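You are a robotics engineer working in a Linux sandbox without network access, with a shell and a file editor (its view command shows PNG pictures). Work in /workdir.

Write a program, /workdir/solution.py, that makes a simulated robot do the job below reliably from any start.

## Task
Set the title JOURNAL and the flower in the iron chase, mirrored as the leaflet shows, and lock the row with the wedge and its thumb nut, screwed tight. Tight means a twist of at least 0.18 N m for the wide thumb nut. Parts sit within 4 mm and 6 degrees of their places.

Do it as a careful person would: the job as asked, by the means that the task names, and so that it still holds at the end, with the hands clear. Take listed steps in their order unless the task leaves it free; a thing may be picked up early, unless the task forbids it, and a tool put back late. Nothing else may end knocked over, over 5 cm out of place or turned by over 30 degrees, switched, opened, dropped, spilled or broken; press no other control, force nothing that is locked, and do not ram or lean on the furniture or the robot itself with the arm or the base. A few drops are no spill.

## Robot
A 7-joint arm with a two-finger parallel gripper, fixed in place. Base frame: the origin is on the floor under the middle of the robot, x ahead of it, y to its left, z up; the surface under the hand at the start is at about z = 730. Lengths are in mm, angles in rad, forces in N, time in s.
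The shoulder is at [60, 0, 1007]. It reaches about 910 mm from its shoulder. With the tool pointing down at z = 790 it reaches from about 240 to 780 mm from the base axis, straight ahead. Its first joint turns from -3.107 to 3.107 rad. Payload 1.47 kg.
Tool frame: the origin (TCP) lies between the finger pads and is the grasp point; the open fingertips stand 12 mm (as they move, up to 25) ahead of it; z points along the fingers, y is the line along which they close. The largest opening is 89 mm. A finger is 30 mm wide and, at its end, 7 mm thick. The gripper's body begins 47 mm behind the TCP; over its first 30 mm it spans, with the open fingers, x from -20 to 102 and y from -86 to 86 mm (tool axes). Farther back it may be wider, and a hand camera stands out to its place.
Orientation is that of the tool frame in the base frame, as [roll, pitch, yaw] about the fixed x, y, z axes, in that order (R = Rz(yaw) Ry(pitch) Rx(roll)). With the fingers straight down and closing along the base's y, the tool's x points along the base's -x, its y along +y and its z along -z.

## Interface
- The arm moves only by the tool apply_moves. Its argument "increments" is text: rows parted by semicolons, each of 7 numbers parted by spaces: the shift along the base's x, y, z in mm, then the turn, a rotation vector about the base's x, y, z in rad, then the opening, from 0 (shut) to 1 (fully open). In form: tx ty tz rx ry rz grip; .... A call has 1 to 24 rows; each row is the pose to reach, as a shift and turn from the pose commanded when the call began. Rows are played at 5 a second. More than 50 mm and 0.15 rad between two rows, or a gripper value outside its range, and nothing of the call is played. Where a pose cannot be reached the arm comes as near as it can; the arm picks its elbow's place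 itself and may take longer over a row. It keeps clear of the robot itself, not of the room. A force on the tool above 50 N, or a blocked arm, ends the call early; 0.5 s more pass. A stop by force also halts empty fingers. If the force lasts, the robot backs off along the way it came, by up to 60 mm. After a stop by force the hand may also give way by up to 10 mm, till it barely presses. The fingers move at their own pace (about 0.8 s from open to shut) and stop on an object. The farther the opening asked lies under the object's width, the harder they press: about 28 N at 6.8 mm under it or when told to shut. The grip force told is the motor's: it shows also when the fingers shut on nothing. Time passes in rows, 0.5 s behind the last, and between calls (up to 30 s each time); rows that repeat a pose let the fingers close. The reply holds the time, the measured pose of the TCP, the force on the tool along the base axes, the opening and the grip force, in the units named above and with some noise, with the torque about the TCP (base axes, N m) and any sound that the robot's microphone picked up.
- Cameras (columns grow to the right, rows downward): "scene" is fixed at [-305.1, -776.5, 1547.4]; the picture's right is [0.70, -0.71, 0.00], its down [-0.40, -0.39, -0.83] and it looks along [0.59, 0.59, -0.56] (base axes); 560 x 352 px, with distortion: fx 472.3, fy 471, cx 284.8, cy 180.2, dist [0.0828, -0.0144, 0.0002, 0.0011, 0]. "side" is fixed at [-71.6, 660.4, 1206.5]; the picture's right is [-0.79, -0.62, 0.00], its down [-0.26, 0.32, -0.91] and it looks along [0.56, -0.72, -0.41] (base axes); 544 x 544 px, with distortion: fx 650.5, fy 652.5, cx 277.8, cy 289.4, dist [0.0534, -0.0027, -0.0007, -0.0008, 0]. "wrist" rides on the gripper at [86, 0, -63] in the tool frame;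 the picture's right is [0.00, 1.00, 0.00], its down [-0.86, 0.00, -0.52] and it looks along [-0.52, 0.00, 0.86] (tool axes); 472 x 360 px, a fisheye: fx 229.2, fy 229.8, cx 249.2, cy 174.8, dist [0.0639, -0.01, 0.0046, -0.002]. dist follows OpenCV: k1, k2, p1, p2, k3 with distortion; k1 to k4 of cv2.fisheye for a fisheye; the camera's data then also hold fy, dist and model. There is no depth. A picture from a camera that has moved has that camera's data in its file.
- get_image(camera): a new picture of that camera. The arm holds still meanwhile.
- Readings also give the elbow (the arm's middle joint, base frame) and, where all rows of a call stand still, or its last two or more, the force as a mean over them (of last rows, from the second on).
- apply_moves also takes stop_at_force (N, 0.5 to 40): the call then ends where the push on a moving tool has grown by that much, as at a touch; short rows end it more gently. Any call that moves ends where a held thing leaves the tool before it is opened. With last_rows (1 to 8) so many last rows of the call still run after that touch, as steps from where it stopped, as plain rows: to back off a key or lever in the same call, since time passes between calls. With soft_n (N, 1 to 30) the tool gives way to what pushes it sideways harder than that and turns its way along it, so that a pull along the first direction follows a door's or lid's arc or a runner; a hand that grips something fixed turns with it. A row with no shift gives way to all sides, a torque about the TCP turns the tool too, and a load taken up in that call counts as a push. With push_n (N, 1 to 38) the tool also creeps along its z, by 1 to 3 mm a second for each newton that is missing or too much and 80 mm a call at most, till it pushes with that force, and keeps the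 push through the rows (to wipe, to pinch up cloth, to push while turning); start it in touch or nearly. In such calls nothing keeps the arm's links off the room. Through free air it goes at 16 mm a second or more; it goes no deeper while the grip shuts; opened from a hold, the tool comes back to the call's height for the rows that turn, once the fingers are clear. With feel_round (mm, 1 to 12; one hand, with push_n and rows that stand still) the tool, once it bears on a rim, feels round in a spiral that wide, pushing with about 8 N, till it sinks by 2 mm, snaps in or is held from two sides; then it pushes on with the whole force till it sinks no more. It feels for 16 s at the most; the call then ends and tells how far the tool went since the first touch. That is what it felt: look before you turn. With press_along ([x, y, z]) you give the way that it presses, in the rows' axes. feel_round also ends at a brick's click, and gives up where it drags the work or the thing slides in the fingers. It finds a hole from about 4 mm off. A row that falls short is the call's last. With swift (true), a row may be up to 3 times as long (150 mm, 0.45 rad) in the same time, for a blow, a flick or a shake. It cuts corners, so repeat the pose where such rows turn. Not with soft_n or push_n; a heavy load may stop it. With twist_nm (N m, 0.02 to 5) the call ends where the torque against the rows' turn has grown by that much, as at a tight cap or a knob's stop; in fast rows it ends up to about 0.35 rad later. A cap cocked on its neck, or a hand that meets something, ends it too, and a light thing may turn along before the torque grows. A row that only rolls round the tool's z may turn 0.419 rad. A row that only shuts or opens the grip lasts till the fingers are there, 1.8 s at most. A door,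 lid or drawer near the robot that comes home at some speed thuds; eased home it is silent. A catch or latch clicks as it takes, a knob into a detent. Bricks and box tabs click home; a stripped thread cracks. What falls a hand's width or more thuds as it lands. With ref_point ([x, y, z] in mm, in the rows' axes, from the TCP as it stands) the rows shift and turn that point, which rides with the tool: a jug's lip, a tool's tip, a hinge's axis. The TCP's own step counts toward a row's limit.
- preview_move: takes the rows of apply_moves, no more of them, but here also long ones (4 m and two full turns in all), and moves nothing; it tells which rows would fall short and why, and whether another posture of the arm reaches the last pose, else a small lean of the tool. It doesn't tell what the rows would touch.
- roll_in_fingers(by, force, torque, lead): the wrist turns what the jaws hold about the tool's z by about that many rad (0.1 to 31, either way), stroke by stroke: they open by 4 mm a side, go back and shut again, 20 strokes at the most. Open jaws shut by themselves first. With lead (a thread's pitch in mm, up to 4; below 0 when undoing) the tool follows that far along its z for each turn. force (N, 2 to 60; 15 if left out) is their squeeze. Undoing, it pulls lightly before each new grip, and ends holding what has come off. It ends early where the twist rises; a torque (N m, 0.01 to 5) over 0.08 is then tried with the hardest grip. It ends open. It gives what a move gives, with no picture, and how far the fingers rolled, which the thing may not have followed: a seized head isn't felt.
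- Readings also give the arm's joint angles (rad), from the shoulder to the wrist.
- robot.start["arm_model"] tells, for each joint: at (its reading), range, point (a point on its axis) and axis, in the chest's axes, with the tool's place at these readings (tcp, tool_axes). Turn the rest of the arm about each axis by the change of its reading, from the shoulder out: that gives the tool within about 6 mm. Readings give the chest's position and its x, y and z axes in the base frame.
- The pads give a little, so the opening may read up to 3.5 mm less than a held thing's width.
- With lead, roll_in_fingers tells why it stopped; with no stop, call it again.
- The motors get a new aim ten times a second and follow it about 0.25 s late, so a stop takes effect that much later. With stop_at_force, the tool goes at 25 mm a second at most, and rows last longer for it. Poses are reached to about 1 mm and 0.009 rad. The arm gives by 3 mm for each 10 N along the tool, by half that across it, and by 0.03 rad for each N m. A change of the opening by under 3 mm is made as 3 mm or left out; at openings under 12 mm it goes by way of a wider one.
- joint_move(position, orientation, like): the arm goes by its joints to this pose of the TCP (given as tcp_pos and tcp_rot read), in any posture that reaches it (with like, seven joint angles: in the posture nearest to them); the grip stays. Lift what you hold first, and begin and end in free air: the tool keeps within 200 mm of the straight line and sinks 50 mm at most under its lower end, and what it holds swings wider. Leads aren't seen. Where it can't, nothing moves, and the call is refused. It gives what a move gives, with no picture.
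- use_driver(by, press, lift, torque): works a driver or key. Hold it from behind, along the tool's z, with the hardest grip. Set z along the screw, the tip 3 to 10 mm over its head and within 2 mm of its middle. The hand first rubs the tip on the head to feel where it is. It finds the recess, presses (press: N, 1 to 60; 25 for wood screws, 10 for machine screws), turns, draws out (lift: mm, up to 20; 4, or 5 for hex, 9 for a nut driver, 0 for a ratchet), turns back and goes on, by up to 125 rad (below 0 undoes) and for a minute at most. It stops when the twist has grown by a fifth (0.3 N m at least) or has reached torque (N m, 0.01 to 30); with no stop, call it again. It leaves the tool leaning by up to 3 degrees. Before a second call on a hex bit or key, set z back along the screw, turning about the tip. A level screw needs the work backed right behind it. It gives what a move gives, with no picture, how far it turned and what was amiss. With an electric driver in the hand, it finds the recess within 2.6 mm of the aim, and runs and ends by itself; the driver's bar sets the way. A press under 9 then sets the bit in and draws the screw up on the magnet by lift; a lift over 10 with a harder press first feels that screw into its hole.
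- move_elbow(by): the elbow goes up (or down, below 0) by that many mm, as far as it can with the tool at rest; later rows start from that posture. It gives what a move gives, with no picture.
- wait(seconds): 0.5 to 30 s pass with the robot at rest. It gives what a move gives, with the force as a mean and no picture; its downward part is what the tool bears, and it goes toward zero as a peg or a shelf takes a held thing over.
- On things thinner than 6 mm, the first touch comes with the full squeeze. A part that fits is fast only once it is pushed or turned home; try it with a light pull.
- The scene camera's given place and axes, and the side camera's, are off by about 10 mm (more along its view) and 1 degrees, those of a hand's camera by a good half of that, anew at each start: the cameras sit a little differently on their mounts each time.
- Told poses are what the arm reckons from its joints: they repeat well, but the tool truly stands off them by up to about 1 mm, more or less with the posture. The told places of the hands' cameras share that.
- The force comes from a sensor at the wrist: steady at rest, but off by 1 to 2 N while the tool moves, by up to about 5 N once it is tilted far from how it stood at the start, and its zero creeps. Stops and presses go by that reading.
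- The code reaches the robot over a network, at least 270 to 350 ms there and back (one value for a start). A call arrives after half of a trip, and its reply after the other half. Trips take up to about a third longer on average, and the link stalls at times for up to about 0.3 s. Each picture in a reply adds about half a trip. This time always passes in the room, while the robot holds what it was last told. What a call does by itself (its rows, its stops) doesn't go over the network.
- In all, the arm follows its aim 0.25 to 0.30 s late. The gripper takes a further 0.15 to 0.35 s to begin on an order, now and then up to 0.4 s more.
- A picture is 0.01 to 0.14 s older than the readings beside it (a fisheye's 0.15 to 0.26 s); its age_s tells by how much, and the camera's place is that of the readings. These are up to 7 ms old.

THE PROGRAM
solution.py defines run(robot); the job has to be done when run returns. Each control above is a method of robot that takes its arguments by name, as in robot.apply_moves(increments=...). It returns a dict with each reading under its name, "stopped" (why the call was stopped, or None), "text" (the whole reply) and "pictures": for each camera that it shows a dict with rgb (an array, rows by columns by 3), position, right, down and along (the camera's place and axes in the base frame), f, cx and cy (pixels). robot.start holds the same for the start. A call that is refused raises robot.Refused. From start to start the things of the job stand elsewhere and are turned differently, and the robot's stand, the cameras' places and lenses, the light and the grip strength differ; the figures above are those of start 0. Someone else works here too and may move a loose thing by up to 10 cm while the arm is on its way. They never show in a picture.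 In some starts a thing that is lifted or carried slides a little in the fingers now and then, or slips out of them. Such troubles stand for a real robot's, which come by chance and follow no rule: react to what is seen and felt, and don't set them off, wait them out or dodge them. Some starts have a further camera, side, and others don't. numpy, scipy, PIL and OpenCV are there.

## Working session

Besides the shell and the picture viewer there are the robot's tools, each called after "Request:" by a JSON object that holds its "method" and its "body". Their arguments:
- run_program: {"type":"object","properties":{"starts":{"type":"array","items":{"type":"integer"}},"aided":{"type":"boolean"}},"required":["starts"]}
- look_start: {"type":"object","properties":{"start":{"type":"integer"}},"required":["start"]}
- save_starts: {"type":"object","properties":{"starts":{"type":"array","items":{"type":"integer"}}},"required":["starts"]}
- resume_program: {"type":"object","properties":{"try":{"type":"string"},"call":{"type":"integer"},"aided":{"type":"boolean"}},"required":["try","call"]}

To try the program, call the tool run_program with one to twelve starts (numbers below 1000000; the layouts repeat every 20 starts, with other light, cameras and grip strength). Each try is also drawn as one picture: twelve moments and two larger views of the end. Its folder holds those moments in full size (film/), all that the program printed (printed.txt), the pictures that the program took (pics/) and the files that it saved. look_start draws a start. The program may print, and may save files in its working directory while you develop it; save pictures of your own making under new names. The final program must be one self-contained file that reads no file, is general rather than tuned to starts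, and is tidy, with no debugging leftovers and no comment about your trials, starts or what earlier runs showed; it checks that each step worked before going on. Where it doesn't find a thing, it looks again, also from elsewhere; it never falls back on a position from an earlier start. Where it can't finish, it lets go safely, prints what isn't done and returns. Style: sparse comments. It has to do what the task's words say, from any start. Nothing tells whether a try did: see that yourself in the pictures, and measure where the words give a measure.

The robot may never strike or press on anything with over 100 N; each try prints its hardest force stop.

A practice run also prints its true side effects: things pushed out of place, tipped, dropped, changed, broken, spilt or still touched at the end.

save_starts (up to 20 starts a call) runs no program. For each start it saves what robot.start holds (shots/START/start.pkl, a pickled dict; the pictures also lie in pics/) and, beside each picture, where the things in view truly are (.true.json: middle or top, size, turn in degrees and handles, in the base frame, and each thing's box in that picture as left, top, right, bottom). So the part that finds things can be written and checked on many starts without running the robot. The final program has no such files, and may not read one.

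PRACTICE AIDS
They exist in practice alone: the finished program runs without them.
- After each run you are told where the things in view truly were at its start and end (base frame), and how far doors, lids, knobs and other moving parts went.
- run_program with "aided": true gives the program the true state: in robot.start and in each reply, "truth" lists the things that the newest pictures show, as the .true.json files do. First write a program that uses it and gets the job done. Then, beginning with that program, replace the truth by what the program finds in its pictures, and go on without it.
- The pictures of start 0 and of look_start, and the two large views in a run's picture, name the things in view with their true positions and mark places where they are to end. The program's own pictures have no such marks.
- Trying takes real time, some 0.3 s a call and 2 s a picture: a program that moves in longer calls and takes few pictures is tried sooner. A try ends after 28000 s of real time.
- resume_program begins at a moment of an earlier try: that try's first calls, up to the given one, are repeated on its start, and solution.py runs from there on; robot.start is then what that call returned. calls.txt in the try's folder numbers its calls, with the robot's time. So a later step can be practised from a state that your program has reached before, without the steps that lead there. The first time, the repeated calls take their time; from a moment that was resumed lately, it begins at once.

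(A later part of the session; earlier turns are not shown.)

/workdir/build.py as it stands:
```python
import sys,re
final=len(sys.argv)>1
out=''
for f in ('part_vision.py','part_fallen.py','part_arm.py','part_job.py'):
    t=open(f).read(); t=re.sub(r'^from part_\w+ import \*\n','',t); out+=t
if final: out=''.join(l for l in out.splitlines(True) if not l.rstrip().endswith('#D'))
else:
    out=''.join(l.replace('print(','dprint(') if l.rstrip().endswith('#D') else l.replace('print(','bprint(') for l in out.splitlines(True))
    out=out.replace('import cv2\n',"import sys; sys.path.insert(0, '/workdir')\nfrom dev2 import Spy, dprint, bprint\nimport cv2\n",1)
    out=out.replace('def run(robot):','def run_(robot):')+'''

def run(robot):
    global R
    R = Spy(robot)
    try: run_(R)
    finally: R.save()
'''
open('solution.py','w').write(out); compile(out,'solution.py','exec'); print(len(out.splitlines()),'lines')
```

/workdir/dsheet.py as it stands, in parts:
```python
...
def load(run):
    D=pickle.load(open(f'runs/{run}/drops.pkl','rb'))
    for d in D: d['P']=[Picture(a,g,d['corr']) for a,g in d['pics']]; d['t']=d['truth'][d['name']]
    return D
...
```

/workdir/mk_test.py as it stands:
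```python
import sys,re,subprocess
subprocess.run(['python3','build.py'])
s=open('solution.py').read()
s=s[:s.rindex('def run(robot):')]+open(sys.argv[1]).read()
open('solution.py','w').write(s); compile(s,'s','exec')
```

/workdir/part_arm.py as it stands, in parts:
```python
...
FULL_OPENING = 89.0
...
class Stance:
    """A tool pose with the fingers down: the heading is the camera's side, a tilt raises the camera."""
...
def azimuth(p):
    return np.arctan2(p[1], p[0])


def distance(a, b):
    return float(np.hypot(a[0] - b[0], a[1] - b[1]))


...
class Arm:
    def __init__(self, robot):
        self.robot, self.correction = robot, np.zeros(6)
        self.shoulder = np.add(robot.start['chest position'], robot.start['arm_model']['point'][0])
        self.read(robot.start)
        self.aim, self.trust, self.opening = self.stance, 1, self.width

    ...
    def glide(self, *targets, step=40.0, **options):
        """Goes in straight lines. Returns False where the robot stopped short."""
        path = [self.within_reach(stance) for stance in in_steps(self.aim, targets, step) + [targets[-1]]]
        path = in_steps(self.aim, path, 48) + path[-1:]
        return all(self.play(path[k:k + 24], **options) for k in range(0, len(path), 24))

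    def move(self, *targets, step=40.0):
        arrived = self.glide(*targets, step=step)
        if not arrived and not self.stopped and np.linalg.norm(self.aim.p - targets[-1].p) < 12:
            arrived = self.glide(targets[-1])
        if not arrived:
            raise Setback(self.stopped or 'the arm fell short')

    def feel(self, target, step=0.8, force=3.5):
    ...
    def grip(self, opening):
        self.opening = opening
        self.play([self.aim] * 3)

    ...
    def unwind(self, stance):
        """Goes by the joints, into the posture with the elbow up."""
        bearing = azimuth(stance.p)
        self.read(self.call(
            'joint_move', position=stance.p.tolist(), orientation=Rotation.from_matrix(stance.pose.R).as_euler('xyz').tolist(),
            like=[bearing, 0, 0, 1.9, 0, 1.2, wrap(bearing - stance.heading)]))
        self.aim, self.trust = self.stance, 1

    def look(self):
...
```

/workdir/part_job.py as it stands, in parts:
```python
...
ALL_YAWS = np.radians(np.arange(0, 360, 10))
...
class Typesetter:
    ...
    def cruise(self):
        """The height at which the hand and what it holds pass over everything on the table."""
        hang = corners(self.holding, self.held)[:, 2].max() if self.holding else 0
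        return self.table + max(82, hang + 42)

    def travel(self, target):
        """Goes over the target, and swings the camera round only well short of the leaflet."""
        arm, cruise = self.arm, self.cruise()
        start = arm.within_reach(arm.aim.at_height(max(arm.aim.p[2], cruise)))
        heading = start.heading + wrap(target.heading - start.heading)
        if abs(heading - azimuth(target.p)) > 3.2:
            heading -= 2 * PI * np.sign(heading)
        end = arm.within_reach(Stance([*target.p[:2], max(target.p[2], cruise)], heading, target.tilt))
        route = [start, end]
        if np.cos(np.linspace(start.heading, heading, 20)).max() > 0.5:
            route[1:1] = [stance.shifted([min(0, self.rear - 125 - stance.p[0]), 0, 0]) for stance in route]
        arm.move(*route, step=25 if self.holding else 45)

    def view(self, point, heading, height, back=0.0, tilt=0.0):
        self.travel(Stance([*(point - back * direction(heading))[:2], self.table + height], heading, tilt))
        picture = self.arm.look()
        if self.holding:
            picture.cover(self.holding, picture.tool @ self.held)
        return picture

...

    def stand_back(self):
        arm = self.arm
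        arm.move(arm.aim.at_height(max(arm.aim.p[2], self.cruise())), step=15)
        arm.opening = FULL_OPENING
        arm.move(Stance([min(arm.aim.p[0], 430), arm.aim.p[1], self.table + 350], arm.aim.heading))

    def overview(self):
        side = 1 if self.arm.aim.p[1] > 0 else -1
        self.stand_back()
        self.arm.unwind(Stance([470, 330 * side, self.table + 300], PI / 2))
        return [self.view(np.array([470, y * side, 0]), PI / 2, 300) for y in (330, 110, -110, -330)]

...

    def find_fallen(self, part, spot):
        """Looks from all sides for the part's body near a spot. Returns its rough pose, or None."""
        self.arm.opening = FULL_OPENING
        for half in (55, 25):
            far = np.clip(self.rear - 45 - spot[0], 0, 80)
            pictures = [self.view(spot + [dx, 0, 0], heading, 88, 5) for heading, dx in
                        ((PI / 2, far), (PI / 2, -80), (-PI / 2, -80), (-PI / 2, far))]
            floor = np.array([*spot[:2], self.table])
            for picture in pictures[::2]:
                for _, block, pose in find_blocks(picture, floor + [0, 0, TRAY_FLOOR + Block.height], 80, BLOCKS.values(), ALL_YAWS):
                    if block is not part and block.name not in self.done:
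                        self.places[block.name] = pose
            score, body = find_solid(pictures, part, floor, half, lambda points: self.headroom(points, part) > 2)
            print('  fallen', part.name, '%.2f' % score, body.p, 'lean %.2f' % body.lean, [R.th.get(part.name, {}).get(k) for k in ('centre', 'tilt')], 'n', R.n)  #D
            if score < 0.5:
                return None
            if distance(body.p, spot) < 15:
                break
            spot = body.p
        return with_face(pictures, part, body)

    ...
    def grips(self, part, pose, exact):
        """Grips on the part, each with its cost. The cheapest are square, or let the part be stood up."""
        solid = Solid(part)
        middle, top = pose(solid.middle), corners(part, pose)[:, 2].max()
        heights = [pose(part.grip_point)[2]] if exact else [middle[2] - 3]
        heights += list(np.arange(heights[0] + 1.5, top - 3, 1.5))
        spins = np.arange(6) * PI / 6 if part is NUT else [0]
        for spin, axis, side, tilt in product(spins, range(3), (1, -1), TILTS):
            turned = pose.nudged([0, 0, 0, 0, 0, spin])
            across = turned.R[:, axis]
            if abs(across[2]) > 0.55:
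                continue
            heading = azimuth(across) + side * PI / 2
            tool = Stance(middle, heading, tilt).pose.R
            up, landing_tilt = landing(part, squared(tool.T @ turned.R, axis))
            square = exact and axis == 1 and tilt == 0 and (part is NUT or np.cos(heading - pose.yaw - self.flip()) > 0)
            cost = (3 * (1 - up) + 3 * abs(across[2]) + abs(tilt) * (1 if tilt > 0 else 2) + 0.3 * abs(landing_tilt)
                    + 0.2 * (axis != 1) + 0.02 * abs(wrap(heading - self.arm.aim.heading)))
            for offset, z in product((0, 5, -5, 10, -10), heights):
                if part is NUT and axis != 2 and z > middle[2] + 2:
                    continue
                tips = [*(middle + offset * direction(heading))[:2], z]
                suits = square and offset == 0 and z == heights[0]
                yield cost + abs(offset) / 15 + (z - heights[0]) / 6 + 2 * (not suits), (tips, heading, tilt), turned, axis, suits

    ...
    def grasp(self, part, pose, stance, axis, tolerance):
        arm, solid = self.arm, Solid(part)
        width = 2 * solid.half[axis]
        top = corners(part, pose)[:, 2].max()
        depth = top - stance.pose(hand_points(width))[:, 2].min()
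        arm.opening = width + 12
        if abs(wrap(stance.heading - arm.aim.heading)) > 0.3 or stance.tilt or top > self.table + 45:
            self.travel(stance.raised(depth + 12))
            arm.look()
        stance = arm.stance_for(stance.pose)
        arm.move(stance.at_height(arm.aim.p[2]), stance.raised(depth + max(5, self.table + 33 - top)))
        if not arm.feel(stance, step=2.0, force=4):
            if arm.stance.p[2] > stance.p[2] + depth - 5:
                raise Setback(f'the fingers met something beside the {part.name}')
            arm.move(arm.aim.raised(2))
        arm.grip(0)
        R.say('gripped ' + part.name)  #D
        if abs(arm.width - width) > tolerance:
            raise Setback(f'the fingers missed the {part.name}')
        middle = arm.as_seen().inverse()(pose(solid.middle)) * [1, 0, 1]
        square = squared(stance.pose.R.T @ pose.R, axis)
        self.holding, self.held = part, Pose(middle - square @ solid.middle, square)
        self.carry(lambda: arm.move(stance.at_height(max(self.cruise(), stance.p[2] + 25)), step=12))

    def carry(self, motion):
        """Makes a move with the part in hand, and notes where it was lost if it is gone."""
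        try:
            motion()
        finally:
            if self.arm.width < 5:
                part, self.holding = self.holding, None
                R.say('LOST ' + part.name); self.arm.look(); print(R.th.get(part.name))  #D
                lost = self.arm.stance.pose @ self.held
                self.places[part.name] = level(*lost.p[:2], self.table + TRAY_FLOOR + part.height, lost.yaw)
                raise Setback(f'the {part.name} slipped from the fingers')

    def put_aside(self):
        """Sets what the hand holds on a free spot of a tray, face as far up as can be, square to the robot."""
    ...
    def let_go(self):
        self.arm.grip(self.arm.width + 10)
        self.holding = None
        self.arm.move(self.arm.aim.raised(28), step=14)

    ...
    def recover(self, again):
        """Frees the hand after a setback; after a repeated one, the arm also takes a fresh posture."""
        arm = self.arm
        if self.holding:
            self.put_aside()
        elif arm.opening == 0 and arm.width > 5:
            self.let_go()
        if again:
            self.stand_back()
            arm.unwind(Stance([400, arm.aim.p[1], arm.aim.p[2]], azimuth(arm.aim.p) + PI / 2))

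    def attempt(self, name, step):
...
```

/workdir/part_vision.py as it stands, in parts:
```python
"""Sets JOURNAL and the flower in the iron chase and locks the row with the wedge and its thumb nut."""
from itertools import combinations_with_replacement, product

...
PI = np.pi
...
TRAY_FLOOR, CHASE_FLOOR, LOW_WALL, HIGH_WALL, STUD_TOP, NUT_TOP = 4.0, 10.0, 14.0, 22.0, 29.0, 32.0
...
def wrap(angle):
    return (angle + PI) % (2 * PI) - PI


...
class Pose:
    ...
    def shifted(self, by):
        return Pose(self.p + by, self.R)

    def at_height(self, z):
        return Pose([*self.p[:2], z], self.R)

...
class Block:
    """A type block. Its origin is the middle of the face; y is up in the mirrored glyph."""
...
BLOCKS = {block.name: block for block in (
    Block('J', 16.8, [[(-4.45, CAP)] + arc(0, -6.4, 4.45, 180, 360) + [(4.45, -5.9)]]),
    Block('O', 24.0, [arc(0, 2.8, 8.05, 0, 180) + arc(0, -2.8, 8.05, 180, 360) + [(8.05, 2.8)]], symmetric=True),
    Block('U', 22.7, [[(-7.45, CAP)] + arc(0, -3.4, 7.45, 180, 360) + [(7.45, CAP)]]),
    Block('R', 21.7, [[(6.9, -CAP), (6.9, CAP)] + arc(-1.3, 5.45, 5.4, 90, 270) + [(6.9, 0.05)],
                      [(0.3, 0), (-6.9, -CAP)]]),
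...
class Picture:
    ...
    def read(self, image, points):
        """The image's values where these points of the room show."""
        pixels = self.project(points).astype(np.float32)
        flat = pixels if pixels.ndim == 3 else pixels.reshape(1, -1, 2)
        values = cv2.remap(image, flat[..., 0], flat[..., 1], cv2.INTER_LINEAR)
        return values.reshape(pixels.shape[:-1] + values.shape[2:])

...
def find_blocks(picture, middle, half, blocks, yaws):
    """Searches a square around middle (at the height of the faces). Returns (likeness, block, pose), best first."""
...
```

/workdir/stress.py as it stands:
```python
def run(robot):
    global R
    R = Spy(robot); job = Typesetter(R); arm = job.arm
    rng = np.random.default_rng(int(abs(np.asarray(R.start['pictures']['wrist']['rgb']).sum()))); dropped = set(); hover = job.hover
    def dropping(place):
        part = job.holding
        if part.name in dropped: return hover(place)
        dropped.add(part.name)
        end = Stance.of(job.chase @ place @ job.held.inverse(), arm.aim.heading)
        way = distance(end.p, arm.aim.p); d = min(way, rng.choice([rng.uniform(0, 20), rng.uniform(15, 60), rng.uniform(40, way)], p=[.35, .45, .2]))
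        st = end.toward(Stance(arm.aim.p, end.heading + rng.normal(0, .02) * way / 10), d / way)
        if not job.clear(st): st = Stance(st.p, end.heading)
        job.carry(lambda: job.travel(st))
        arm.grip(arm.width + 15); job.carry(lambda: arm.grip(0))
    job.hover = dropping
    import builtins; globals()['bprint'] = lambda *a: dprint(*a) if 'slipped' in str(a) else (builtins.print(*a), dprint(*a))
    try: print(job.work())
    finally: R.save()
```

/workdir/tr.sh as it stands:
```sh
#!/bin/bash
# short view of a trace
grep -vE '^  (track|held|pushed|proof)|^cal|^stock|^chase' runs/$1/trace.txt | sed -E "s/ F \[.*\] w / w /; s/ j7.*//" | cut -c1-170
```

```bash
cd /workdir && python3 - <<'EOF'
s=open('part_job.py').read()
def rep(a,b):
    global s
    assert s.count(a)==1,(s.count(a),a)
    s=s.replace(a,b)
rep('''        """Goes over the target, and swings the camera round only well short of the leaflet."""''','''        """Goes over the target. The hand swings round only upright, and well short of the leaflet."""''')
rep('''        route = [start, end]
        if np.cos(np.linspace(start.heading, heading, 20)).max() > 0.5:
            route[1:1] = [stance.shifted([min(0, self.rear - 125 - stance.p[0]), 0, 0]) for stance in route]
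        arm.move(*route, step=25 if self.holding else 45)
''','''        between = [start, end]
        if abs(heading - start.heading) > 0.4 or distance(start.p, end.p) > 150:
            between = [Stance(stance.p, stance.heading) for stance in between]
        if np.cos(np.linspace(start.heading, heading, 20)).max() > 0.5:
            between = [stance.shifted([min(0, self.rear - 125 - stance.p[0]), 0, 0]) for stance in between]
        arm.move(start, *between, end, step=25 if self.holding else 45)
''')
rep('''    def stand_back(self):
        arm = self.arm
        arm.move(arm.aim.at_height(max(arm.aim.p[2], self.cruise())), step=15)
        arm.opening = FULL_OPENING
        arm.move(Stance([min(arm.aim.p[0], 430), arm.aim.p[1], self.table + 350], arm.aim.heading))

    def overview(self):
        side = 1 if self.arm.aim.p[1] > 0 else -1
        self.stand_back()
''','''    def overview(self):
        side = 1 if self.arm.aim.p[1] > 0 else -1
        self.stand_back()
''')
rep('''    def view(self, point, heading''','''    def rise(self):
        self.arm.glide(self.arm.aim.at_height(max(self.arm.aim.p[2], self.cruise())), step=15)

    def stand_back(self):
        arm = self.arm
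        self.rise()
        if not self.holding:
            arm.opening = FULL_OPENING
        arm.glide(Stance([min(arm.aim.p[0], 430), arm.aim.p[1], self.table + 350], arm.aim.heading), step=30)

    def view(self, point, heading''')
rep('''            for picture in pictures[::2]:
                for _, block, pose in find_blocks(picture, floor + [0, 0, TRAY_FLOOR + Block.height], 80, BLOCKS.values(), ALL_YAWS):
                    if block is not part and block.name not in self.done:
                        self.places[block.name] = pose
''','''            self.note_neighbours(pictures, part, floor + [0, 0, TRAY_FLOOR + Block.height])
''')
rep('''    def find_fallen(self, part, spot):''','''    def note_neighbours(self, pictures, part, middle):
        """Notes the other blocks that two pictures agree on."""
        found = [result[1:] for picture in pictures for result in find_blocks(picture, middle, 80, BLOCKS.values(), ALL_YAWS)]
        for (block, pose), (other, again) in combinations(found, 2):
            if block is other and block is not part and block.name not in self.done and distance(pose.p, again.p) < 2.5:
                self.places[block.name] = pose

    def find_fallen(self, part, spot):''')
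rep('3 * abs(across[2])','10 * abs(across[2])')
rep('''        if abs(arm.width - width) > tolerance:
            raise''','''        if abs(arm.width - width) > tolerance:
            arm.grip(width + 12)
            raise''')
rep('''        """Frees the hand after a setback; after a repeated one, the arm also takes a fresh posture."""
        arm = self.arm
        if self.holding:
            self.put_aside()
        elif arm.opening == 0 and arm.width > 5:
            self.let_go()
        if again:
            self.stand_back()
            arm.unwind(Stance([400, arm.aim.p[1], arm.aim.p[2]], azimuth(arm.aim.p) + PI / 2))
''','''        """Frees the hand after a setback. The arm takes a fresh posture if that may help."""
        arm = self.arm
        self.carry(self.rise)
        if again or arm.cramped:
            self.carry(self.stand_back)
            self.carry(lambda: arm.unwind(Stance([400, arm.aim.p[1], self.table + 350], azimuth(arm.aim.p) + PI / 2)))
        if self.holding:
            self.put_aside()
''')
rep('''            if self.arm.width < 5:
''','''            if self.holding and self.arm.width < 5:
''')
open('part_job.py','w').write(s)
s=open('part_arm.py').read()
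rep('''        self.robot, self.correction = robot, np.zeros(6)
''','''        self.robot, self.correction, self.bias, self.cramped = robot, np.zeros(6), np.zeros(3), False
''')
rep('''        if not arrived:
            raise''','''        if not arrived:
            self.cramped = not self.stopped
            raise''')
rep('''            like=[bearing, 0, 0, 1.9, 0, 1.2, wrap(bearing - stance.heading)]))
        self.aim, self.trust = self.stance, 1
''','''            like=[bearing, 0, 0, 1.9, 0, 1.2, wrap(bearing - stance.heading)]))
        self.aim, self.trust, self.cramped = self.stance, 1, False
''')
open('part_arm.py','w').write(s)
s=open('part_vision.py').read()
rep('from itertools import combinations_with_replacement, product','from itertools import combinations, combinations_with_replacement, product')
open('part_vision.py','w').write(s)
EOF
python3 build.py && cat smoke.py | head -60
```

```text
1458 lines
"""kinematic mock with logged pictures: catches plain coding errors"""
import pickle, runpy, sys, os, numpy as np, time
from scipy.spatial.transform import Rotation as Ro
run=sys.argv[1] if len(sys.argv)>1 else '018_start6'; limit=float(sys.argv[2]) if len(sys.argv)>2 else 150
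L=pickle.load(open(f'/workdir/runs/{run}/log.pkl','rb')); st=pickle.load(open(f'/workdir/shots/{int(run.split("start")[1])%20}/start.pkl','rb'))
class Stop(BaseException): pass
class Mock:
    class Refused(Exception): pass
    def __init__(s):
        s.start=st; s.p=np.array(st['tcp_pos']); s.R=Ro.from_euler('xyz',st['tcp_rot']); s.w=88.; s.t0=time.time(); s.k=0; s.rolls=0
    def reply(s,stopped=None):
        if time.time()-s.t0>limit: raise Stop
        M=s.R.as_matrix(); j7=(np.arctan2(s.p[1],s.p[0])-np.arctan2(M[0,1],-M[1,1])+np.pi)%(2*np.pi)-np.pi
        return dict(st,tcp_pos=list(s.p.round(1)),tcp_rot=list(s.R.as_euler('xyz').round(3)),gripper_width=s.w,stopped=stopped,text='',pictures={},**{'joint angles':[0,0,0,1.9,0,1.2,j7]})
    def apply_moves(s,increments,**o):
        rows=np.array([r.split() for r in increments.split(';')],float); assert len(rows)<=24 and np.isfinite(rows).all()
        d=np.diff(np.vstack([np.zeros(7),rows]),axis=0); assert np.linalg.norm(d[:,:3],axis=1).max()<=50,'step'; assert np.linalg.norm(d[:,3:6],axis=1).max()<=.42,'turn'
        r=rows[-1]; s.p=s.p+r[:3]; s.R=Ro.from_rotvec(r[3:6])*s.R
        w=r[6]*89
        if w>0: s.w=w
        elif s.w>31: s.w=(30. if s.p[2]>762.5 else 25.7) if s.p[2]<785 and abs(r[:3]).sum()==0 else 0.
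        return s.reply('force' if 'stop_at_force' in o and (0<r[2]<4 and abs(r[:2]).sum()<.1 or r[2]<0 and abs(d[-2,2])<.81 and len(rows)<24) else None)
    def joint_move(s,position,orientation,like=None): s.p=np.array(position); s.R=Ro.from_euler('xyz',orientation); return s.reply()
    def roll_in_fingers(s,**o): s.rolls+=1; s.w=38.; return s.reply('the twist at the wrist rose to the torque asked for' if s.rolls>24 else None)
    def wait(s,seconds): return s.reply()
    def move_elbow(s,by): return s.reply()
    def get_image(s,camera):
        def cost(i):
            o=L[i]['o']; return np.linalg.norm(s.p-o['tcp_pos'])+100*(Ro.from_euler('xyz',o['tcp_rot'])*s.R.inv()).magnitude()+(abs(i-s.k-1))*.7+abs(L[i]['gap']-s.w)/3
        s.k=min(range(len(L)),key=cost); o=L[s.k]['o']
        if cost(s.k)<15: s.p=np.array(o['tcp_pos']); s.R=Ro.from_euler('xyz',o['tcp_rot'])
        return dict(pictures={'wrist':L[s.k]['pic']},text='')
os.makedirs('/tmp/smoke',exist_ok=True); os.chdir('/tmp/smoke'); os.system('rm -f trace.txt all.txt')
try: runpy.run_path('/workdir/solution.py')['run'](Mock())
except Stop: print('time limit')
```

```bash
cd /workdir && python3 smoke.py 018_start6 100 2>&1 | tail -5; python3 mk_test.py stress.py
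```

```text
U: the arm fell short
R: the R does not stand in its place
R: the fingers missed the R
R: the fingers missed the R
time limit
1458 lines
```

Request:
{"method": "run_program", "body": {"starts": [25,27], "aided": true}}

```text
start 25: the program ran to its end; ended at 2178 s after 898 calls; force stops 0; side effects: none; picture: runs/028_start25/film.png
truly, at the start (base frame, mm): iron type chase middle [470.0, -52.0, 744.0], turned -95.0 degrees; letter j block middle [535.0, -426.0, 746.0], turned -95.0 degrees; letter o block middle [499.0, 184.0, 746.0], turned -93.0 degrees; letter u block middle [412.0, -293.0, 746.0], turned -96.0 degrees; letter r block middle [498.0, 300.0, 746.0], turned -91.0 degrees; letter n block middle [551.0, -311.0, 746.0], turned -94.0 degrees; letter a block middle [481.0, -302.0, 746.0], turned -95.0 degrees; letter l block middle [428.0, 299.0, 746.0], turned -93.0 degrees; flower ornament block middle [429.0, 183.0, 746.0], turned -87.0 degrees; dark wooden wedge middle [358.0, 257.0, 740.0], turned -89.0 degrees; wide thumb nut middle [399.0, -390.0, 739.0], turned -98.0 degrees; letter e block middle [499.0, 242.0, 746.0], turned -91.0 degrees; typesetting leaflet middle [702.0, 35.0, 863.0], turned -93.0 degrees; green type tray middle [429.0, 241.0, 734.0], turned -89.0 degrees
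truly, at the end (base frame, mm): iron type chase middle [470.0, -52.0, 744.0], turned -95.0 degrees; letter j block middle [460.0, -167.0, 752.0], turned -95.0 degrees; letter o block middle [462.0, -146.0, 752.0], turned 85.0 degrees; letter u block middle [464.0, -123.0, 752.0], turned -95.0 degrees; letter r block middle [465.0, -101.0, 752.0], turned -95.0 degrees; letter n block middle [468.0, -78.0, 752.0], turned 85.0 degrees; letter a block middle [481.0, 184.0, 749.0], turned -87.0 degrees; letter l block middle [428.0, 299.0, 746.0], turned -93.0 degrees; flower ornament block middle [429.0, 183.0, 746.0], turned -87.0 degrees; dark wooden wedge middle [358.0, 257.0, 740.0], turned -89.0 degrees; wide thumb nut middle [399.0, -390.0, 739.0], turned -98.0 degrees; letter e block middle [499.0, 242.0, 746.0], turned -91.0 degrees; green type tray middle [429.0, 241.0, 734.0], turned -89.0 degrees; typesetting leaflet middle [709.0, 35.0, 863.0], turned -92.0 degrees
A: the A is not to be found
A: the A is not to be found
A: the A is not to be found
['A', 'L', 'flower', 'wedge', 'nut', 'last look']

start 27: the program ran to its end; ended at 1879 s after 795 calls; force stops 0; side effects: none; picture: runs/028_start27/film.png
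truly, at the start (base frame, mm): iron type chase middle [589.0, -68.0, 744.0], turned -51.0 degrees; letter j block middle [668.0, -422.0, 746.0], turned -88.0 degrees; letter o block middle [645.0, 182.0, 746.0], turned -88.0 degrees; letter u block middle [530.0, -303.0, 746.0], turned -89.0 degrees; letter r block middle [632.0, 298.0, 746.0], turned -86.0 degrees; letter n block middle [670.0, -306.0, 746.0], turned -87.0 degrees; letter a block middle [600.0, -304.0, 746.0], turned -88.0 degrees; letter l block middle [563.0, 290.0, 746.0], turned -88.0 degrees; flower ornament block middle [575.0, 175.0, 746.0], turned -82.0 degrees; dark wooden wedge middle [498.0, 242.0, 740.0], turned -84.0 degrees; wide thumb nut middle [528.0, -401.0, 739.0], turned -91.0 degrees; green type tray middle [569.0, 232.0, 734.0], turned -84.0 degrees; letter e block middle [639.0, 240.0, 746.0], turned -86.0 degrees
truly, at the end (base frame, mm): iron type chase middle [588.0, -68.0, 744.0], turned -51.0 degrees; letter j block middle [661.0, -158.0, 752.0], turned -51.0 degrees; letter o block middle [648.0, -142.0, 752.0], turned -51.0 degrees; letter u block middle [633.0, -124.0, 752.0], turned -51.0 degrees; letter r block middle [620.0, -106.0, 752.0], turned -51.0 degrees; letter n block middle [605.0, -88.0, 752.0], turned -51.0 degrees; letter a block middle [589.0, -68.0, 752.0], turned -51.0 degrees; letter l block middle [574.0, -50.0, 752.0], turned -51.0 degrees; flower ornament block middle [560.0, -32.0, 752.0], turned 129.0 degrees; dark wooden wedge middle [530.0, 5.0, 746.0], turned -51.0 degrees; wide thumb nut middle [522.0, 14.0, 757.0], turned 177.0 degrees
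[]
```

```bash
cd /workdir; ./tr.sh 028_start25 | grep -v "^{" | awk '/== STEP/ {c++} {print}' | head -150 | cut -c1-140
```

```text
== STEP survey n 0
== STEP J n 36
  seen J [ 536.08 -425.31    4.34] [ 0.01  0.07 -0.34] [ 0.01  0.25 -0.34] -0.001
  grip J axis 1 suits True [0.  0.  3.5] heading -1.65 tilt 0.00 cost 0.00
43 gripped J t 96.3 p [535.7, -425.6, 773.9] [-3.14, 0.0, -1.654] w 29.9 27.6
47 LOST J t 105.6 p [465.3, -170.7, 812.1] [-3.14, -0.002, -1.697] w 0.0 23.0
J: the J slipped from the fingers
48 SETBACK t 105.6 p [465.3, -170.7, 812.1] [-3.14, -0.002, -1.697] w 0.0 23.0
  fallen J 0.63 [ 461.37 -177.13  762.64] lean 0.01 [[461.0, -178.0, 764.0], 0] n 71
  faces [(0.94, 1.0), (0.52, -1.0), (0.52, -1.0), (0.08, 1.0)]
  grip J axis 1 suits False [ 0.  0. -3.] heading -1.66 tilt 0.00 cost 2.03
74 gripped J t 153.7 p [460.9, -177.9, 785.8] [3.141, -0.002, -1.66] w 29.9 28.0
  aside J up 1 tilt -0.01 [ 406.78 -340.83  768.07] heading -1.57 score 60
  seen J [ 408.13 -339.29    3.09] [ 0.14 -0.2   0.91] [-0.14 -0.67  0.91] -0.012
  grip J axis 1 suits True [0.  0.  3.5] heading -1.59 tilt 0.00 cost 0.00
87 gripped J t 180.9 p [407.9, -340.1, 774.6] [-3.142, 0.002, -1.585] w 29.9 27.9
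  lower 0 left -0.4 [0.  0.1 0.4]
  row J [-0.92  0.44  0.  ] -0.021
== STEP O n 103
  seen O [499.47 185.32   2.96] [ 0.09 -0.23  1.04] [-0.13 -0.75  1.04] 0.009
  grip O axis 1 suits True [0.  0.  3.5] heading -1.63 tilt 0.00 cost 0.00
110 gripped O t 228.6 p [498.5, 184.7, 773.8] [3.14, 0.002, -1.63] w 29.9 27.8
114 LOST O t 238.4 p [464.3, -118.8, 811.8] [-3.138, -0.002, -1.602] w 0.0 22.7
O: the O slipped from the fingers
115 SETBACK t 238.4 p [464.3, -118.8, 811.8] [-3.138, -0.002, -1.602] w 0.0 22.7
  fallen O 0.74 [ 465.9  -119.59  757.71] lean 0.46 [[465.0, -120.0, 758.0], 30] n 128
  faces [(0.87, 0.9), (0.87, 0.9), (0.52, -0.9), (0.52, -0.9)]
  grip O axis 0 suits False [ 0.  0. -3.] heading -0.33 tilt 0.00 cost 3.38
133 gripped O t 281.7 p [465.5, -119.7, 780.9] [3.14, -0.002, -0.33] w 23.9 28.3
  aside O up 1 tilt -0.45 [499.68 176.8  768.18] heading -1.57 score 46
  seen O [499.91 185.69   2.97] [ 0.07 -0.2   1.03] [-0.06 -0.75  1.03] 0.019
  grip O axis 1 suits True [0.  0.  3.5] heading -0.01 tilt 0.00 cost 0.03
148 gripped O t 315.4 p [499.3, 184.8, 773.7] [-3.141, -0.002, -0.009] w 29.9 27.5
  lower 0 left 0.0 [ 0.2  0.2 -0.3]
  row O [-0.09 -0.21  0.  ] -0.007
== STEP U n 163
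  seen U [ 412.7  -290.96    3.12] [ 0.06 -0.2   0.88] [-0.14 -0.63  0.88] -0.011
  grip U axis 1 suits True [0.  0.  3.5] heading -1.66 tilt 0.00 cost 0.00
170 gripped U t 359.7 p [412.1, -292.4, 774.6] [3.14, -0.002, -1.663] w 29.9 28.1
174 LOST U t 368.6 p [458.2, -133.3, 812.6] [-3.138, 0.0, -1.683] w 0.0 15.2
U: the U slipped from the fingers
175 SETBACK t 368.6 p [458.2, -133.3, 812.6] [-3.138, 0.0, -1.683] w 0.0 15.2
  fallen U 0.63 [ 463.55 -118.01  758.04] lean 1.56 [[463.0, -118.0, 757.0], 90] n 188
  fallen U 0.77 [ 463.27 -117.42  758.1 ] lean 1.55 [[463.0, -118.0, 757.0], 90] n 198
  faces [(0.79, 0.0), (0.55, 0.0), (0.52, -0.9), (0.52, -0.9)]
  grip U axis 2 suits False [0.  0.  4.5] heading 3.15 tilt 0.00 cost 6.84
204 gripped U t 437.7 p [463.4, -117.8, 790.4] [-3.138, -0.002, -3.137] w 23.1 27.4
  aside U up 0 tilt -0.51 [499.68 174.16 778.74] heading -1.57 score 46
  fallen U 0.76 [500.97 186.41 747.18] lean 1.57 [[500.0, 185.0, 745.0], 90] n 222
  faces [(0.86, 0.0), (0.52, -1.0), (0.52, -1.0), (0.48, 0.0)]
  grip U axis 1 suits False [ 0.  0. -3.] heading 3.14 tilt -0.35 cost 3.29
228 gripped U t 503.7 p [492.0, 185.9, 767.2] [-3.135, 0.347, 3.138] w 29.9 28.2
  aside U up 1 tilt 1.22 [499.68 168.87 763.64] heading 1.57 score 70
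  seen U [500.04 183.03   3.96] [-0.05 -0.01  0.04] [ 0.05 -0.03  0.04] -0.009
  grip U axis 1 suits True [0.  0.  3.5] heading -1.56 tilt 0.00 cost 0.00
242 gripped U t 540.7 p [499.3, 182.8, 774.0] [-3.141, 0.003, -1.564] w 29.9 27.7
  lower 0 left -0.5 [-0.6  0.5  0.7]
  row U [-1.19  0.12  0.  ] 0.006
  row U [-0.5   0.24  0.  ] 0.002
== STEP R n 265
  seen R [498.25 301.87   4.74] [ 0.13  0.16 -0.74] [-0.1   0.55 -0.74] 0.007
  grip R axis 1 suits True [0.  0.  3.5] heading -1.60 tilt 0.00 cost 0.00
272 gripped R t 601.9 p [497.4, 301.3, 774.6] [3.14, -0.002, -1.602] w 29.9 27.6
276 LOST R t 609.4 p [495.3, 273.9, 812.4] [3.141, 0.0, -1.974] w 0.0 22.6
R: the R slipped from the fingers
277 SETBACK t 609.4 p [495.3, 273.9, 812.4] [3.141, 0.0, -1.974] w 0.0 22.6
  fallen R 0.70 [504.95 298.56 746.26] lean 1.56 [[505.0, 298.0, 745.0], 90] n 290
  fallen R 0.80 [504.75 299.19 746.38] lean 0.02 [[505.0, 298.0, 745.0], 90] n 300
  faces [(0.87, 0.0), (0.52, -1.0), (0.52, -1.0), (0.49, 0.0)]
  grip R axis 1 suits False [ 0.  0. -3.] heading 1.21 tilt -0.35 cost 3.21
306 gripped R t 684.6 p [507.8, 306.2, 767.0] [-3.14, 0.349, 1.205] w 29.9 28.1
  aside R up 1 tilt 1.20 [499.68 168.3  763.6 ] heading 1.57 score 69
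  seen R [499.94 181.68   4.6 ] [-0.08  0.1  -0.6 ] [ 0.07  0.44 -0.6 ] -0.006
  grip R axis 1 suits True [0.  0.  3.5] heading -1.58 tilt 0.00 cost 0.00
320 gripped R t 718.9 p [499.5, 181.1, 774.4] [-3.136, 0.0, -1.578] w 29.9 27.8
  lower 0 left -0.5 [-0.5  0.3  0.4]
  row R [-1.09 -0.43  0.  ] -0.010
  row R [-0.7  -0.51  0.  ] -0.015
== STEP N n 342
  seen N [ 552.06 -309.82    5.11] [ 0.14  0.24 -1.11] [-0.08  0.83 -1.11] -0.002
  grip N axis 1 suits True [0.  0.  3.5] heading -1.63 tilt 0.00 cost 0.00
349 gripped N t 776.7 p [550.8, -310.4, 773.9] [3.141, 0.0, -1.627] w 29.9 27.5
353 LOST N t 786.1 p [478.4, -96.9, 813.0] [-3.138, -0.003, -1.672] w 0.0 22.3
N: the N slipped from the fingers
354 SETBACK t 786.1 p [478.4, -96.9, 813.0] [-3.138, -0.003, -1.672] w 0.0 22.3
  fallen N 0.40 [ 461.16 -133.78  764.11] lean 0.33 [[540.0, -103.0, 742.0], 180] n 367
  fallen N 0.34 [440.23 -60.   763.36] lean 0.74 [[540.0, -103.0, 742.0], 180] n 403
  fallen N 0.68 [ 540.85 -102.56  743.84] lean 0.03 [[540.0, -103.0, 742.0], 180] n 413
  fallen N 0.70 [ 541.57 -102.5   743.99] lean 0.03 [[540.0, -103.0, 742.0], 180] n 423
  faces [(0.52, -1.0), (0.52, -1.0), (0.2, 1.0), (0.2, 1.0)]
  grip N axis 1 suits False [ 0.  0. -3.] heading 4.61 tilt -0.35 cost 6.24
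428 gripped N t 971.5 p [540.2, -112.1, 765.1] [-3.14, 0.351, -1.665] w 29.9 28.1
  aside N up 0 tilt 1.20 [ 413.1  -275.95  765.19] heading -1.57 score 68
  fallen N 0.71 [ 413.52 -287.    748.32] lean 1.53 [[412.0, -288.0, 747.0], 90] n 446
  fallen N 0.81 [ 413.58 -286.71  748.46] lean 1.54 [[412.0, -288.0, 747.0], 90] n 456
  faces [(0.84, 0.0), (0.84, 0.0), (0.52, -1.0), (0.52, -1.0)]
  grip N axis 1 suits False [ 0.  0. -3.] heading -1.58 tilt -0.35 cost 3.12
461 gripped N t 1057.0 p [413.4, -295.9, 769.2] [3.14, 0.351, -1.58] w 29.9 27.9
  aside N up 1 tilt 1.19 [ 413.1  -275.94  763.78] heading -1.57 score 71
  seen N [ 413.38 -288.29    4.4 ] [ 0.01  0.11 -0.4 ] [-0.01  0.29 -0.4 ] 0.006
  grip N axis 1 suits True [0.  0.  3.5] heading -1.57 tilt 0.00 cost 0.00
474 gripped N t 1085.7 p [413.1, -288.6, 774.4] [3.139, 0.0, -1.564] w 29.9 28.2
  lower 0 left -0.4 [-0.8  1.3  0. ]
  row N [-0.61  0.16  0.  ] -0.004
== STEP A n 490
  seen A [ 482.55 -300.11    3.76] [ 0.13 -0.06  0.24] [-0.14 -0.17  0.24] 0.002
  grip A axis 1 suits True [0.  0.  3.5] heading -1.65 tilt 0.00 cost 0.00
497 gripped A t 1130.6 p [482.0, -300.6, 774.4] [-3.14, 0.0, -1.646] w 29.9 27.9
501 LOST A t 1139.3 p [473.4, -103.6, 812.6] [-3.137, -0.003, -1.473] w 0.0 22.2
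A: the A slipped from the fingers
502 SETBACK t 1139.3 p [473.4, -103.6, 812.6] [-3.137, -0.003, -1.473] w 0.0 22.2
  fallen A 0.46 [ 473.73 -104.04  775.46] lean 0.05 [[473.0, -105.0, 775.0], 0] n 515
  fallen A 0.33 [ 435.46 -157.2   768.42] lean 1.47 [[473.0, -105.0, 775.0], 0] n 569
  fallen A 0.38 [606.21 -62.14 756.76] lean 0.87 [[473.0, -105.0, 775.0], 0] n 579
  fallen A 0.40 [471.8  -82.14 768.84] lean 1.54 [[473.0, -105.0, 775.0], 0] n 589
  fallen A 0.47 [ 464.89 -155.65  763.96] lean 0.46 [[473.0, -105.0, 775.0], 0] n 599
  fallen A 0.41 [468.37 -71.48 766.1 ] lean 0.89 [[473.0, -105.0, 775.0], 0] n 609
  fallen A 0.46 [ 462.62 -152.69  764.17] lean 0.38 [[473.0, -105.0, 775.0], 0] n 619
A: the A is not to be found
619 SETBACK t 1442.6 p [592.6, -173.3, 818.4] [-3.14, 0.002, -1.571] w 88.9 0.1
  fallen A 0.49 [ 473.81 -103.66  774.63] lean 0.04 [[473.0, -105.0, 775.0], 0] n 635
  fallen A 0.34 [ 435.92 -157.89  768.07] lean 1.39 [[473.0, -105.0, 775.0], 0] n 689
  fallen A 0.39 [ 603.97 -100.37  757.68] lean 0.89 [[473.0, -105.0, 775.0], 0] n 699
  fallen A 0.39 [470.75 -84.57 766.13] lean 0.63 [[473.0, -105.0, 775.0], 0] n 709
  fallen A 0.48 [ 464.53 -155.9   763.6 ] lean 0.54 [[473.0, -105.0, 775.0], 0] n 719
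  fallen A 0.37 [465.7  -81.13 766.79] lean 0.22 [[473.0, -105.0, 775.0], 0] n 729
  fallen A 0.48 [ 460.1  -141.46  769.07] lean 0.34 [[473.0, -105.0, 775.0], 0] n 739
A: the A is not to be found
739 SETBACK t 1765.7 p [592.1, -172.4, 817.7] [3.141, -0.005, -1.569] w 88.9 0.1
  fallen A 0.48 [ 473.79 -103.15  773.78] lean 0.05 [[473.0, -105.0, 775.0], 0] n 755
  fallen A 0.33 [ 435.88 -156.89  766.93] lean 1.45 [[473.0, -105.0, 775.0], 0] n 809
  fallen A 0.38 [ 618.88 -108.86  740.06] lean 0.95 [[473.0, -105.0, 775.0], 0] n 819
  fallen A 0.39 [470.54 -83.26 766.45] lean 1.55 [[473.0, -105.0, 775.0], 0] n 829
  fallen A 0.47 [ 463.95 -144.67  766.06] lean 0.54 [[473.0, -105.0, 775.0], 0] n 839
  fallen A 0.38 [469.26 -71.41 766.34] lean 0.86 [[473.0, -105.0, 775.0], 0] n 849
  fallen A 0.46 [ 462.12 -152.8   765.79] lean 0.40 [[473.0, -105.0, 775.0], 0] n 859
A: the A is not to be found
859 SETBACK t 2085.2 p [592.9, -172.1, 818.0] [3.141, -0.003, -1.569] w 88.9 0.0
  fallen A 0.51 [ 474.18 -104.24  774.26] lean 0.03 [[473.0, -105.0, 775.0], 0] n 875
  faces [(0.91, 1.0), (0.52, -1.0), (0.52, -1.0), (0.52, -1.0)]
  grip A axis 1 suits False [ 0.  0. -3.] heading -1.47 tilt 0.00 cost 2.07
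880 gripped A t 2142.4 p [473.8, -104.2, 796.5] [3.138, 0.0, -1.466] w 29.9 27.7
  aside A up 1 tilt -0.02 [499.68 184.68 767.55] heading -1.57 score 67
  seen A [500.02 186.57   3.09] [ 0.04 -0.2   0.91] [-0.04 -0.66  0.91] -0.000
  grip A axis 1 suits True [0.  0.  3.5] heading -1.57 tilt 0.00 cost 0.00
893 gripped A t 2170.4 p [499.7, 185.7, 774.8] [3.141, -0.005, -1.572] w 29.9 27.7
894 NOTE t 2172.2 p [499.7, 185.2, 813.5] [-3.14, -0.004, -1.572] w 0.0 22.9
894 LOST A t 2172.2 p [499.7, 185.2, 813.5] [-3.14, -0.004, -1.572] w 0.0 22.9
A: the A slipped from the fingers
895 SETBACK t 2172.2 p [499.7, 185.2, 813.5] [-3.14, -0.004, -1.572] w 0.0 22.9
```

View /workdir/runs/028_start25/film.png

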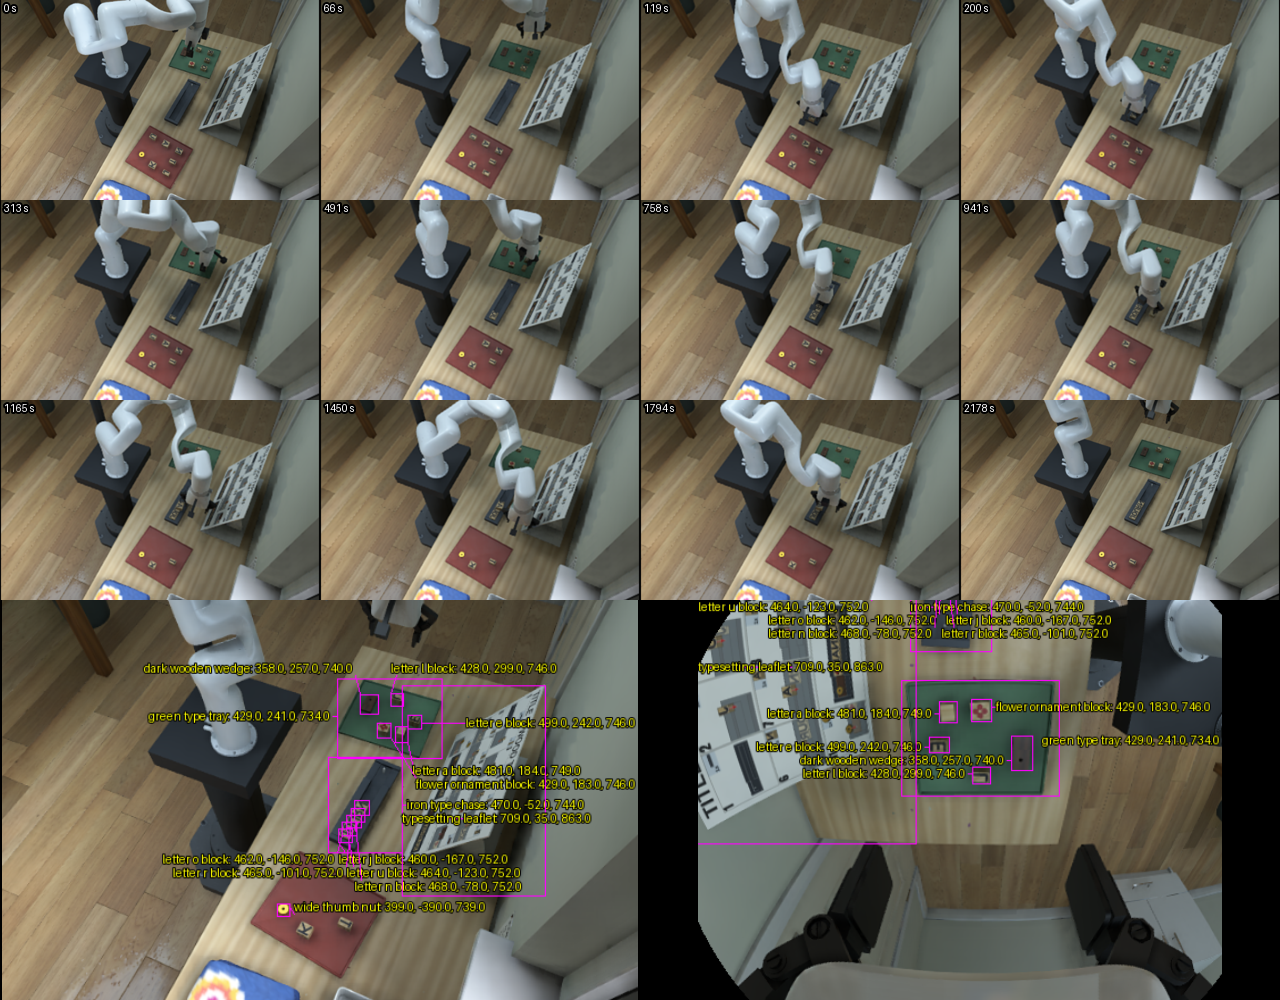

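```bash
cd /workdir && python3 - <<'EOF'
import json,glob,pickle
for s in range(20):
    L=C=None
    for f in glob.glob(f'shots/{s}/pics/*.true.json'):
        d=json.load(open(f)); d=d if isinstance(d,list) else d.get('things',d)
        for t in d:
            if 'leaflet' in t['name']: L=t
            if 'chase' in t['name']: C=t
    print(s, L and {k:L[k] for k in L if k in('centre','size','yaw','turn')}, C and (C.get('centre'),C.get('yaw')), L and C and L['centre'][0]-C['centre'][0])
L=pickle.load(open('runs/028_start25/log.pkl','rb')); last=None
for x in L:
    t=x['truth'].get('leaflet')
    if t and (t['centre'],t['yaw'])!=last: last=(t['centre'],t['yaw']); print(x['n'],last,x['o']['tcp_pos'],x['o']['tcp_rot'])
EOF
./tr.sh 028_start27 | grep -v "^{" | cut -c1-140 | sed -n '/STEP flower/,$p'
```

```text
0 None ([438.0, -97.0, 744.0], -19.0) None
1 None ([606.0, 67.0, 744.0], -33.0) None
2 None ([460.0, -16.0, 744.0], -167.0) None
3 {'centre': [727.0, 106.0, 863.0], 'size': [420.0, 193.0, 265.0], 'yaw': -85.0} ([488.0, 27.0, 744.0], 80.0) 239.0
4 {'centre': [812.0, -154.0, 863.0], 'size': [420.0, 193.0, 265.0], 'yaw': -94.0} ([594.0, -52.0, 744.0], 95.0) 218.0
5 {'centre': [702.0, 35.0, 863.0], 'size': [420.0, 193.0, 265.0], 'yaw': -93.0} ([470.0, -52.0, 744.0], -95.0) 232.0
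6 None ([423.0, -12.0, 744.0], 89.0) None
7 None ([589.0, -68.0, 744.0], -51.0) None
8 {'centre': [739.0, -33.0, 863.0], 'size': [420.0, 193.0, 265.0], 'yaw': -89.0} ([473.0, 10.0, 744.0], -175.0) 266.0
9 {'centre': [809.0, 82.0, 863.0], 'size': [420.0, 193.0, 265.0], 'yaw': -93.0} ([541.0, 17.0, 744.0], 9.0) 268.0
10 None ([442.0, 16.0, 744.0], -29.0) None
11 None ([463.0, -137.0, 744.0], 56.0) None
12 None ([612.0, -107.0, 744.0], 157.0) None
13 None ([589.0, -83.0, 744.0], -14.0) None
14 {'centre': [721.0, -46.0, 863.0], 'size': [420.0, 193.0, 265.0], 'yaw': -89.0} ([459.0, -78.0, 744.0], 158.0) 262.0
15 None ([502.0, -14.0, 744.0], 18.0) None
16 None ([577.0, 122.0, 744.0], -131.0) None
17 {'centre': [771.0, -9.0, 863.0], 'size': [420.0, 193.0, 265.0], 'yaw': -85.0} ([501.0, 25.0, 744.0], -3.0) 270.0
18 None ([409.0, -14.0, 744.0], 123.0) None
19 {'centre': [710.0, -14.0, 863.0], 'size': [420.0, 193.0, 265.0], 'yaw': -93.0} ([438.0, 54.0, 744.0], -23.0) 272.0
5 ([702.0, 35.0, 863.0], -93.0) [469.8, 330.4, 1030.7] [-3.14, -0.002, 1.571]
406 ([708.0, 36.0, 863.0], -92.0) [593.2, -102.1, 818.3] [-3.14, 0.0, 1.571]
619 ([709.0, 35.0, 863.0], -92.0) [592.6, -173.3, 818.4] [-3.14, 0.002, -1.571]
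== STEP flower n 539
  seen flower [574.38 174.76   4.01] [ 0.08  0.01 -0.01] [-0.08 -0.01 -0.01] -0.005
  grip flower axis 1 suits True [0.  0.  3.5] heading -1.43 tilt 0.00 cost 0.00
547 gripped flower t 1166.3 p [575.0, 174.8, 772.8] [3.141, 0.002, -1.431] w 30.1 27.6
552 LOST flower t 1179.6 p [559.8, 9.2, 811.7] [3.14, -0.002, 2.136] w 0.0 22.5
flower: the flower slipped from the fingers
553 SETBACK t 1179.6 p [559.8, 9.2, 811.7] [3.14, -0.002, 2.136] w 0.0 22.5
  fallen flower 0.84 [559.26   8.86 754.36] lean 0.00 [[560.0, 9.0, 756.0], 0] n 575
  faces [(0.89, 1.0), (0.89, 1.0), (0.82, 1.0), (0.82, 1.0)]
  grip flower axis 1 suits False [ 0.  0. -3.] heading -0.98 tilt 0.07 cost 2.12
580 gripped flower t 1222.4 p [558.8, 10.6, 776.5] [-3.138, -0.072, -0.976] w 30.1 28.0
  aside flower up 1 tilt 0.07 [574.76 176.19 766.77] heading -1.57 score 68
  seen flower [574.15 175.1    4.69] [-0.11 -0.14 -0.69] [ 0.05 -0.51 -0.69] -0.001
  grip flower axis 1 suits True [0.  0.  3.5] heading 1.57 tilt 0.00 cost 0.00
594 gripped flower t 1254.3 p [574.6, 175.0, 773.4] [3.14, 0.002, 1.565] w 30.1 28.1
  lower 0 left 0.1 [-0.6 -1.3  1.4]
  row flower [0.24 0.06 0.  ] 0.002
== STEP wedge n 609
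  seen wedge [495.57 252.3    2.43] [0.03 0.35 1.57] [-0.04  1.07  1.57] -0.002
  grip wedge axis 1 suits True [0. 0. 0.] heading 1.68 tilt 0.00 cost 0.00
616 gripped wedge t 1298.0 p [497.6, 240.1, 764.3] [-3.14, 0.002, 1.678] w 30.1 27.9
620 LOST wedge t 1307.1 p [531.3, 5.1, 811.2] [-3.141, -0.002, 2.241] w 0.0 20.1
wedge: the wedge slipped from the fingers
621 SETBACK t 1307.1 p [531.3, 5.1, 811.2] [-3.141, -0.002, 2.241] w 0.0 20.1
  fallen wedge 0.76 [529.8    5.78 747.52] lean 0.12 [[531.0, 5.0, 748.0], 8] n 633
  faces [(0.99, 1.0), (0.99, 1.0), (-0.99, -1.0), (-0.99, -1.0)]
  grip wedge axis 1 suits False [ 0.   0.  -1.5] heading -0.88 tilt 0.00 cost 3.47
638 gripped wedge t 1341.3 p [531.0, 5.3, 771.8] [-3.136, 0.0, -0.885] w 30.7 28.4
  aside wedge up 1 tilt -0.00 [574.76 174.31 763.84] heading -1.57 score 85
  seen wedge [574.57 186.12   6.31] [ 0.21  0.84 -2.31] [ 0.01  1.56 -2.31] 0.002
  grip wedge axis 1 suits True [0. 0. 0.] heading 1.58 tilt 0.00 cost 0.06
654 gripped wedge t 1376.0 p [575.5, 173.8, 764.4] [3.141, 0.0, 1.578] w 30.1 28.0
  lower 0 left -0.1 [-1.  -0.9  2. ]
  wedge left -0.1 [-1.  -0.9  2. ]
== STEP nut n 665
  seen nut [ 527.31 -401.2     4.7 ] [ 0.25  0.15 -0.7 ] [-0.19  0.46 -0.7 ] -0.000
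  grip nut axis 1 suits True [ 0.   0.  -2.5] heading -1.57 tilt 0.00 cost 0.00
673 gripped nut t 1416.7 p [528.0, -402.0, 760.9] [-3.142, 0.0, -1.567] w 25.9 28.2
678 LOST nut t 1430.8 p [522.8, 11.2, 811.0] [3.142, 0.003, 2.491] w 0.0 17.2
nut: the nut slipped from the fingers
679 SETBACK t 1430.8 p [522.8, 11.2, 811.0] [3.142, 0.003, 2.491] w 0.0 17.2
  fallen nut 0.64 [523.01   3.93 760.56] lean 0.35 [[524.0, 4.0, 761.0], 20] n 693
  faces [(0.94, 0.9), (0.94, 0.9), (0.94, 0.9), (0.94, 0.9)]
  grip nut axis 1 suits False [ 0.  0. -3.] heading -1.61 tilt 0.00 cost 2.48
696 gripped nut t 1478.4 p [524.2, 3.6, 783.0] [3.138, -0.002, -1.607] w 25.9 27.6
  aside nut up 1 tilt 0.35 [574.76 166.86 759.48] heading 1.57 score 68
  seen nut [573.28 174.21   3.88] [ 0.12 -0.03  0.12] [-0.13 -0.08  0.12] -0.000
  grip nut axis 1 suits True [ 0.   0.  -2.5] heading -1.57 tilt 0.00 cost 0.00
711 gripped nut t 1516.7 p [574.1, 173.9, 761.3] [-3.141, -0.003, -1.567] w 25.6 27.6
  lower 0 left -0.1 [-2.1 -1.5  0.7]
719 turned t 1537.6 p [523.1, 14.6, 784.7] [-3.138, 0.002, 0.99] w 25.3 27.9
720 caught t 1539.5 p [523.1, 14.6, 784.7] [-3.14, 0.002, 0.991] w 25.3 28.0
777 tight after 24 t 1839.6 p [522.7, 14.1, 778.5] [-3.14, 0.002, 2.389] w 39.0 0.1
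779 tighter t 1854.8 p [521.5, 15.3, 778.8] [-3.138, 0.0, 2.264] w 38.4 0.1
  nut top 0.6 True
== STEP last look n 786
```

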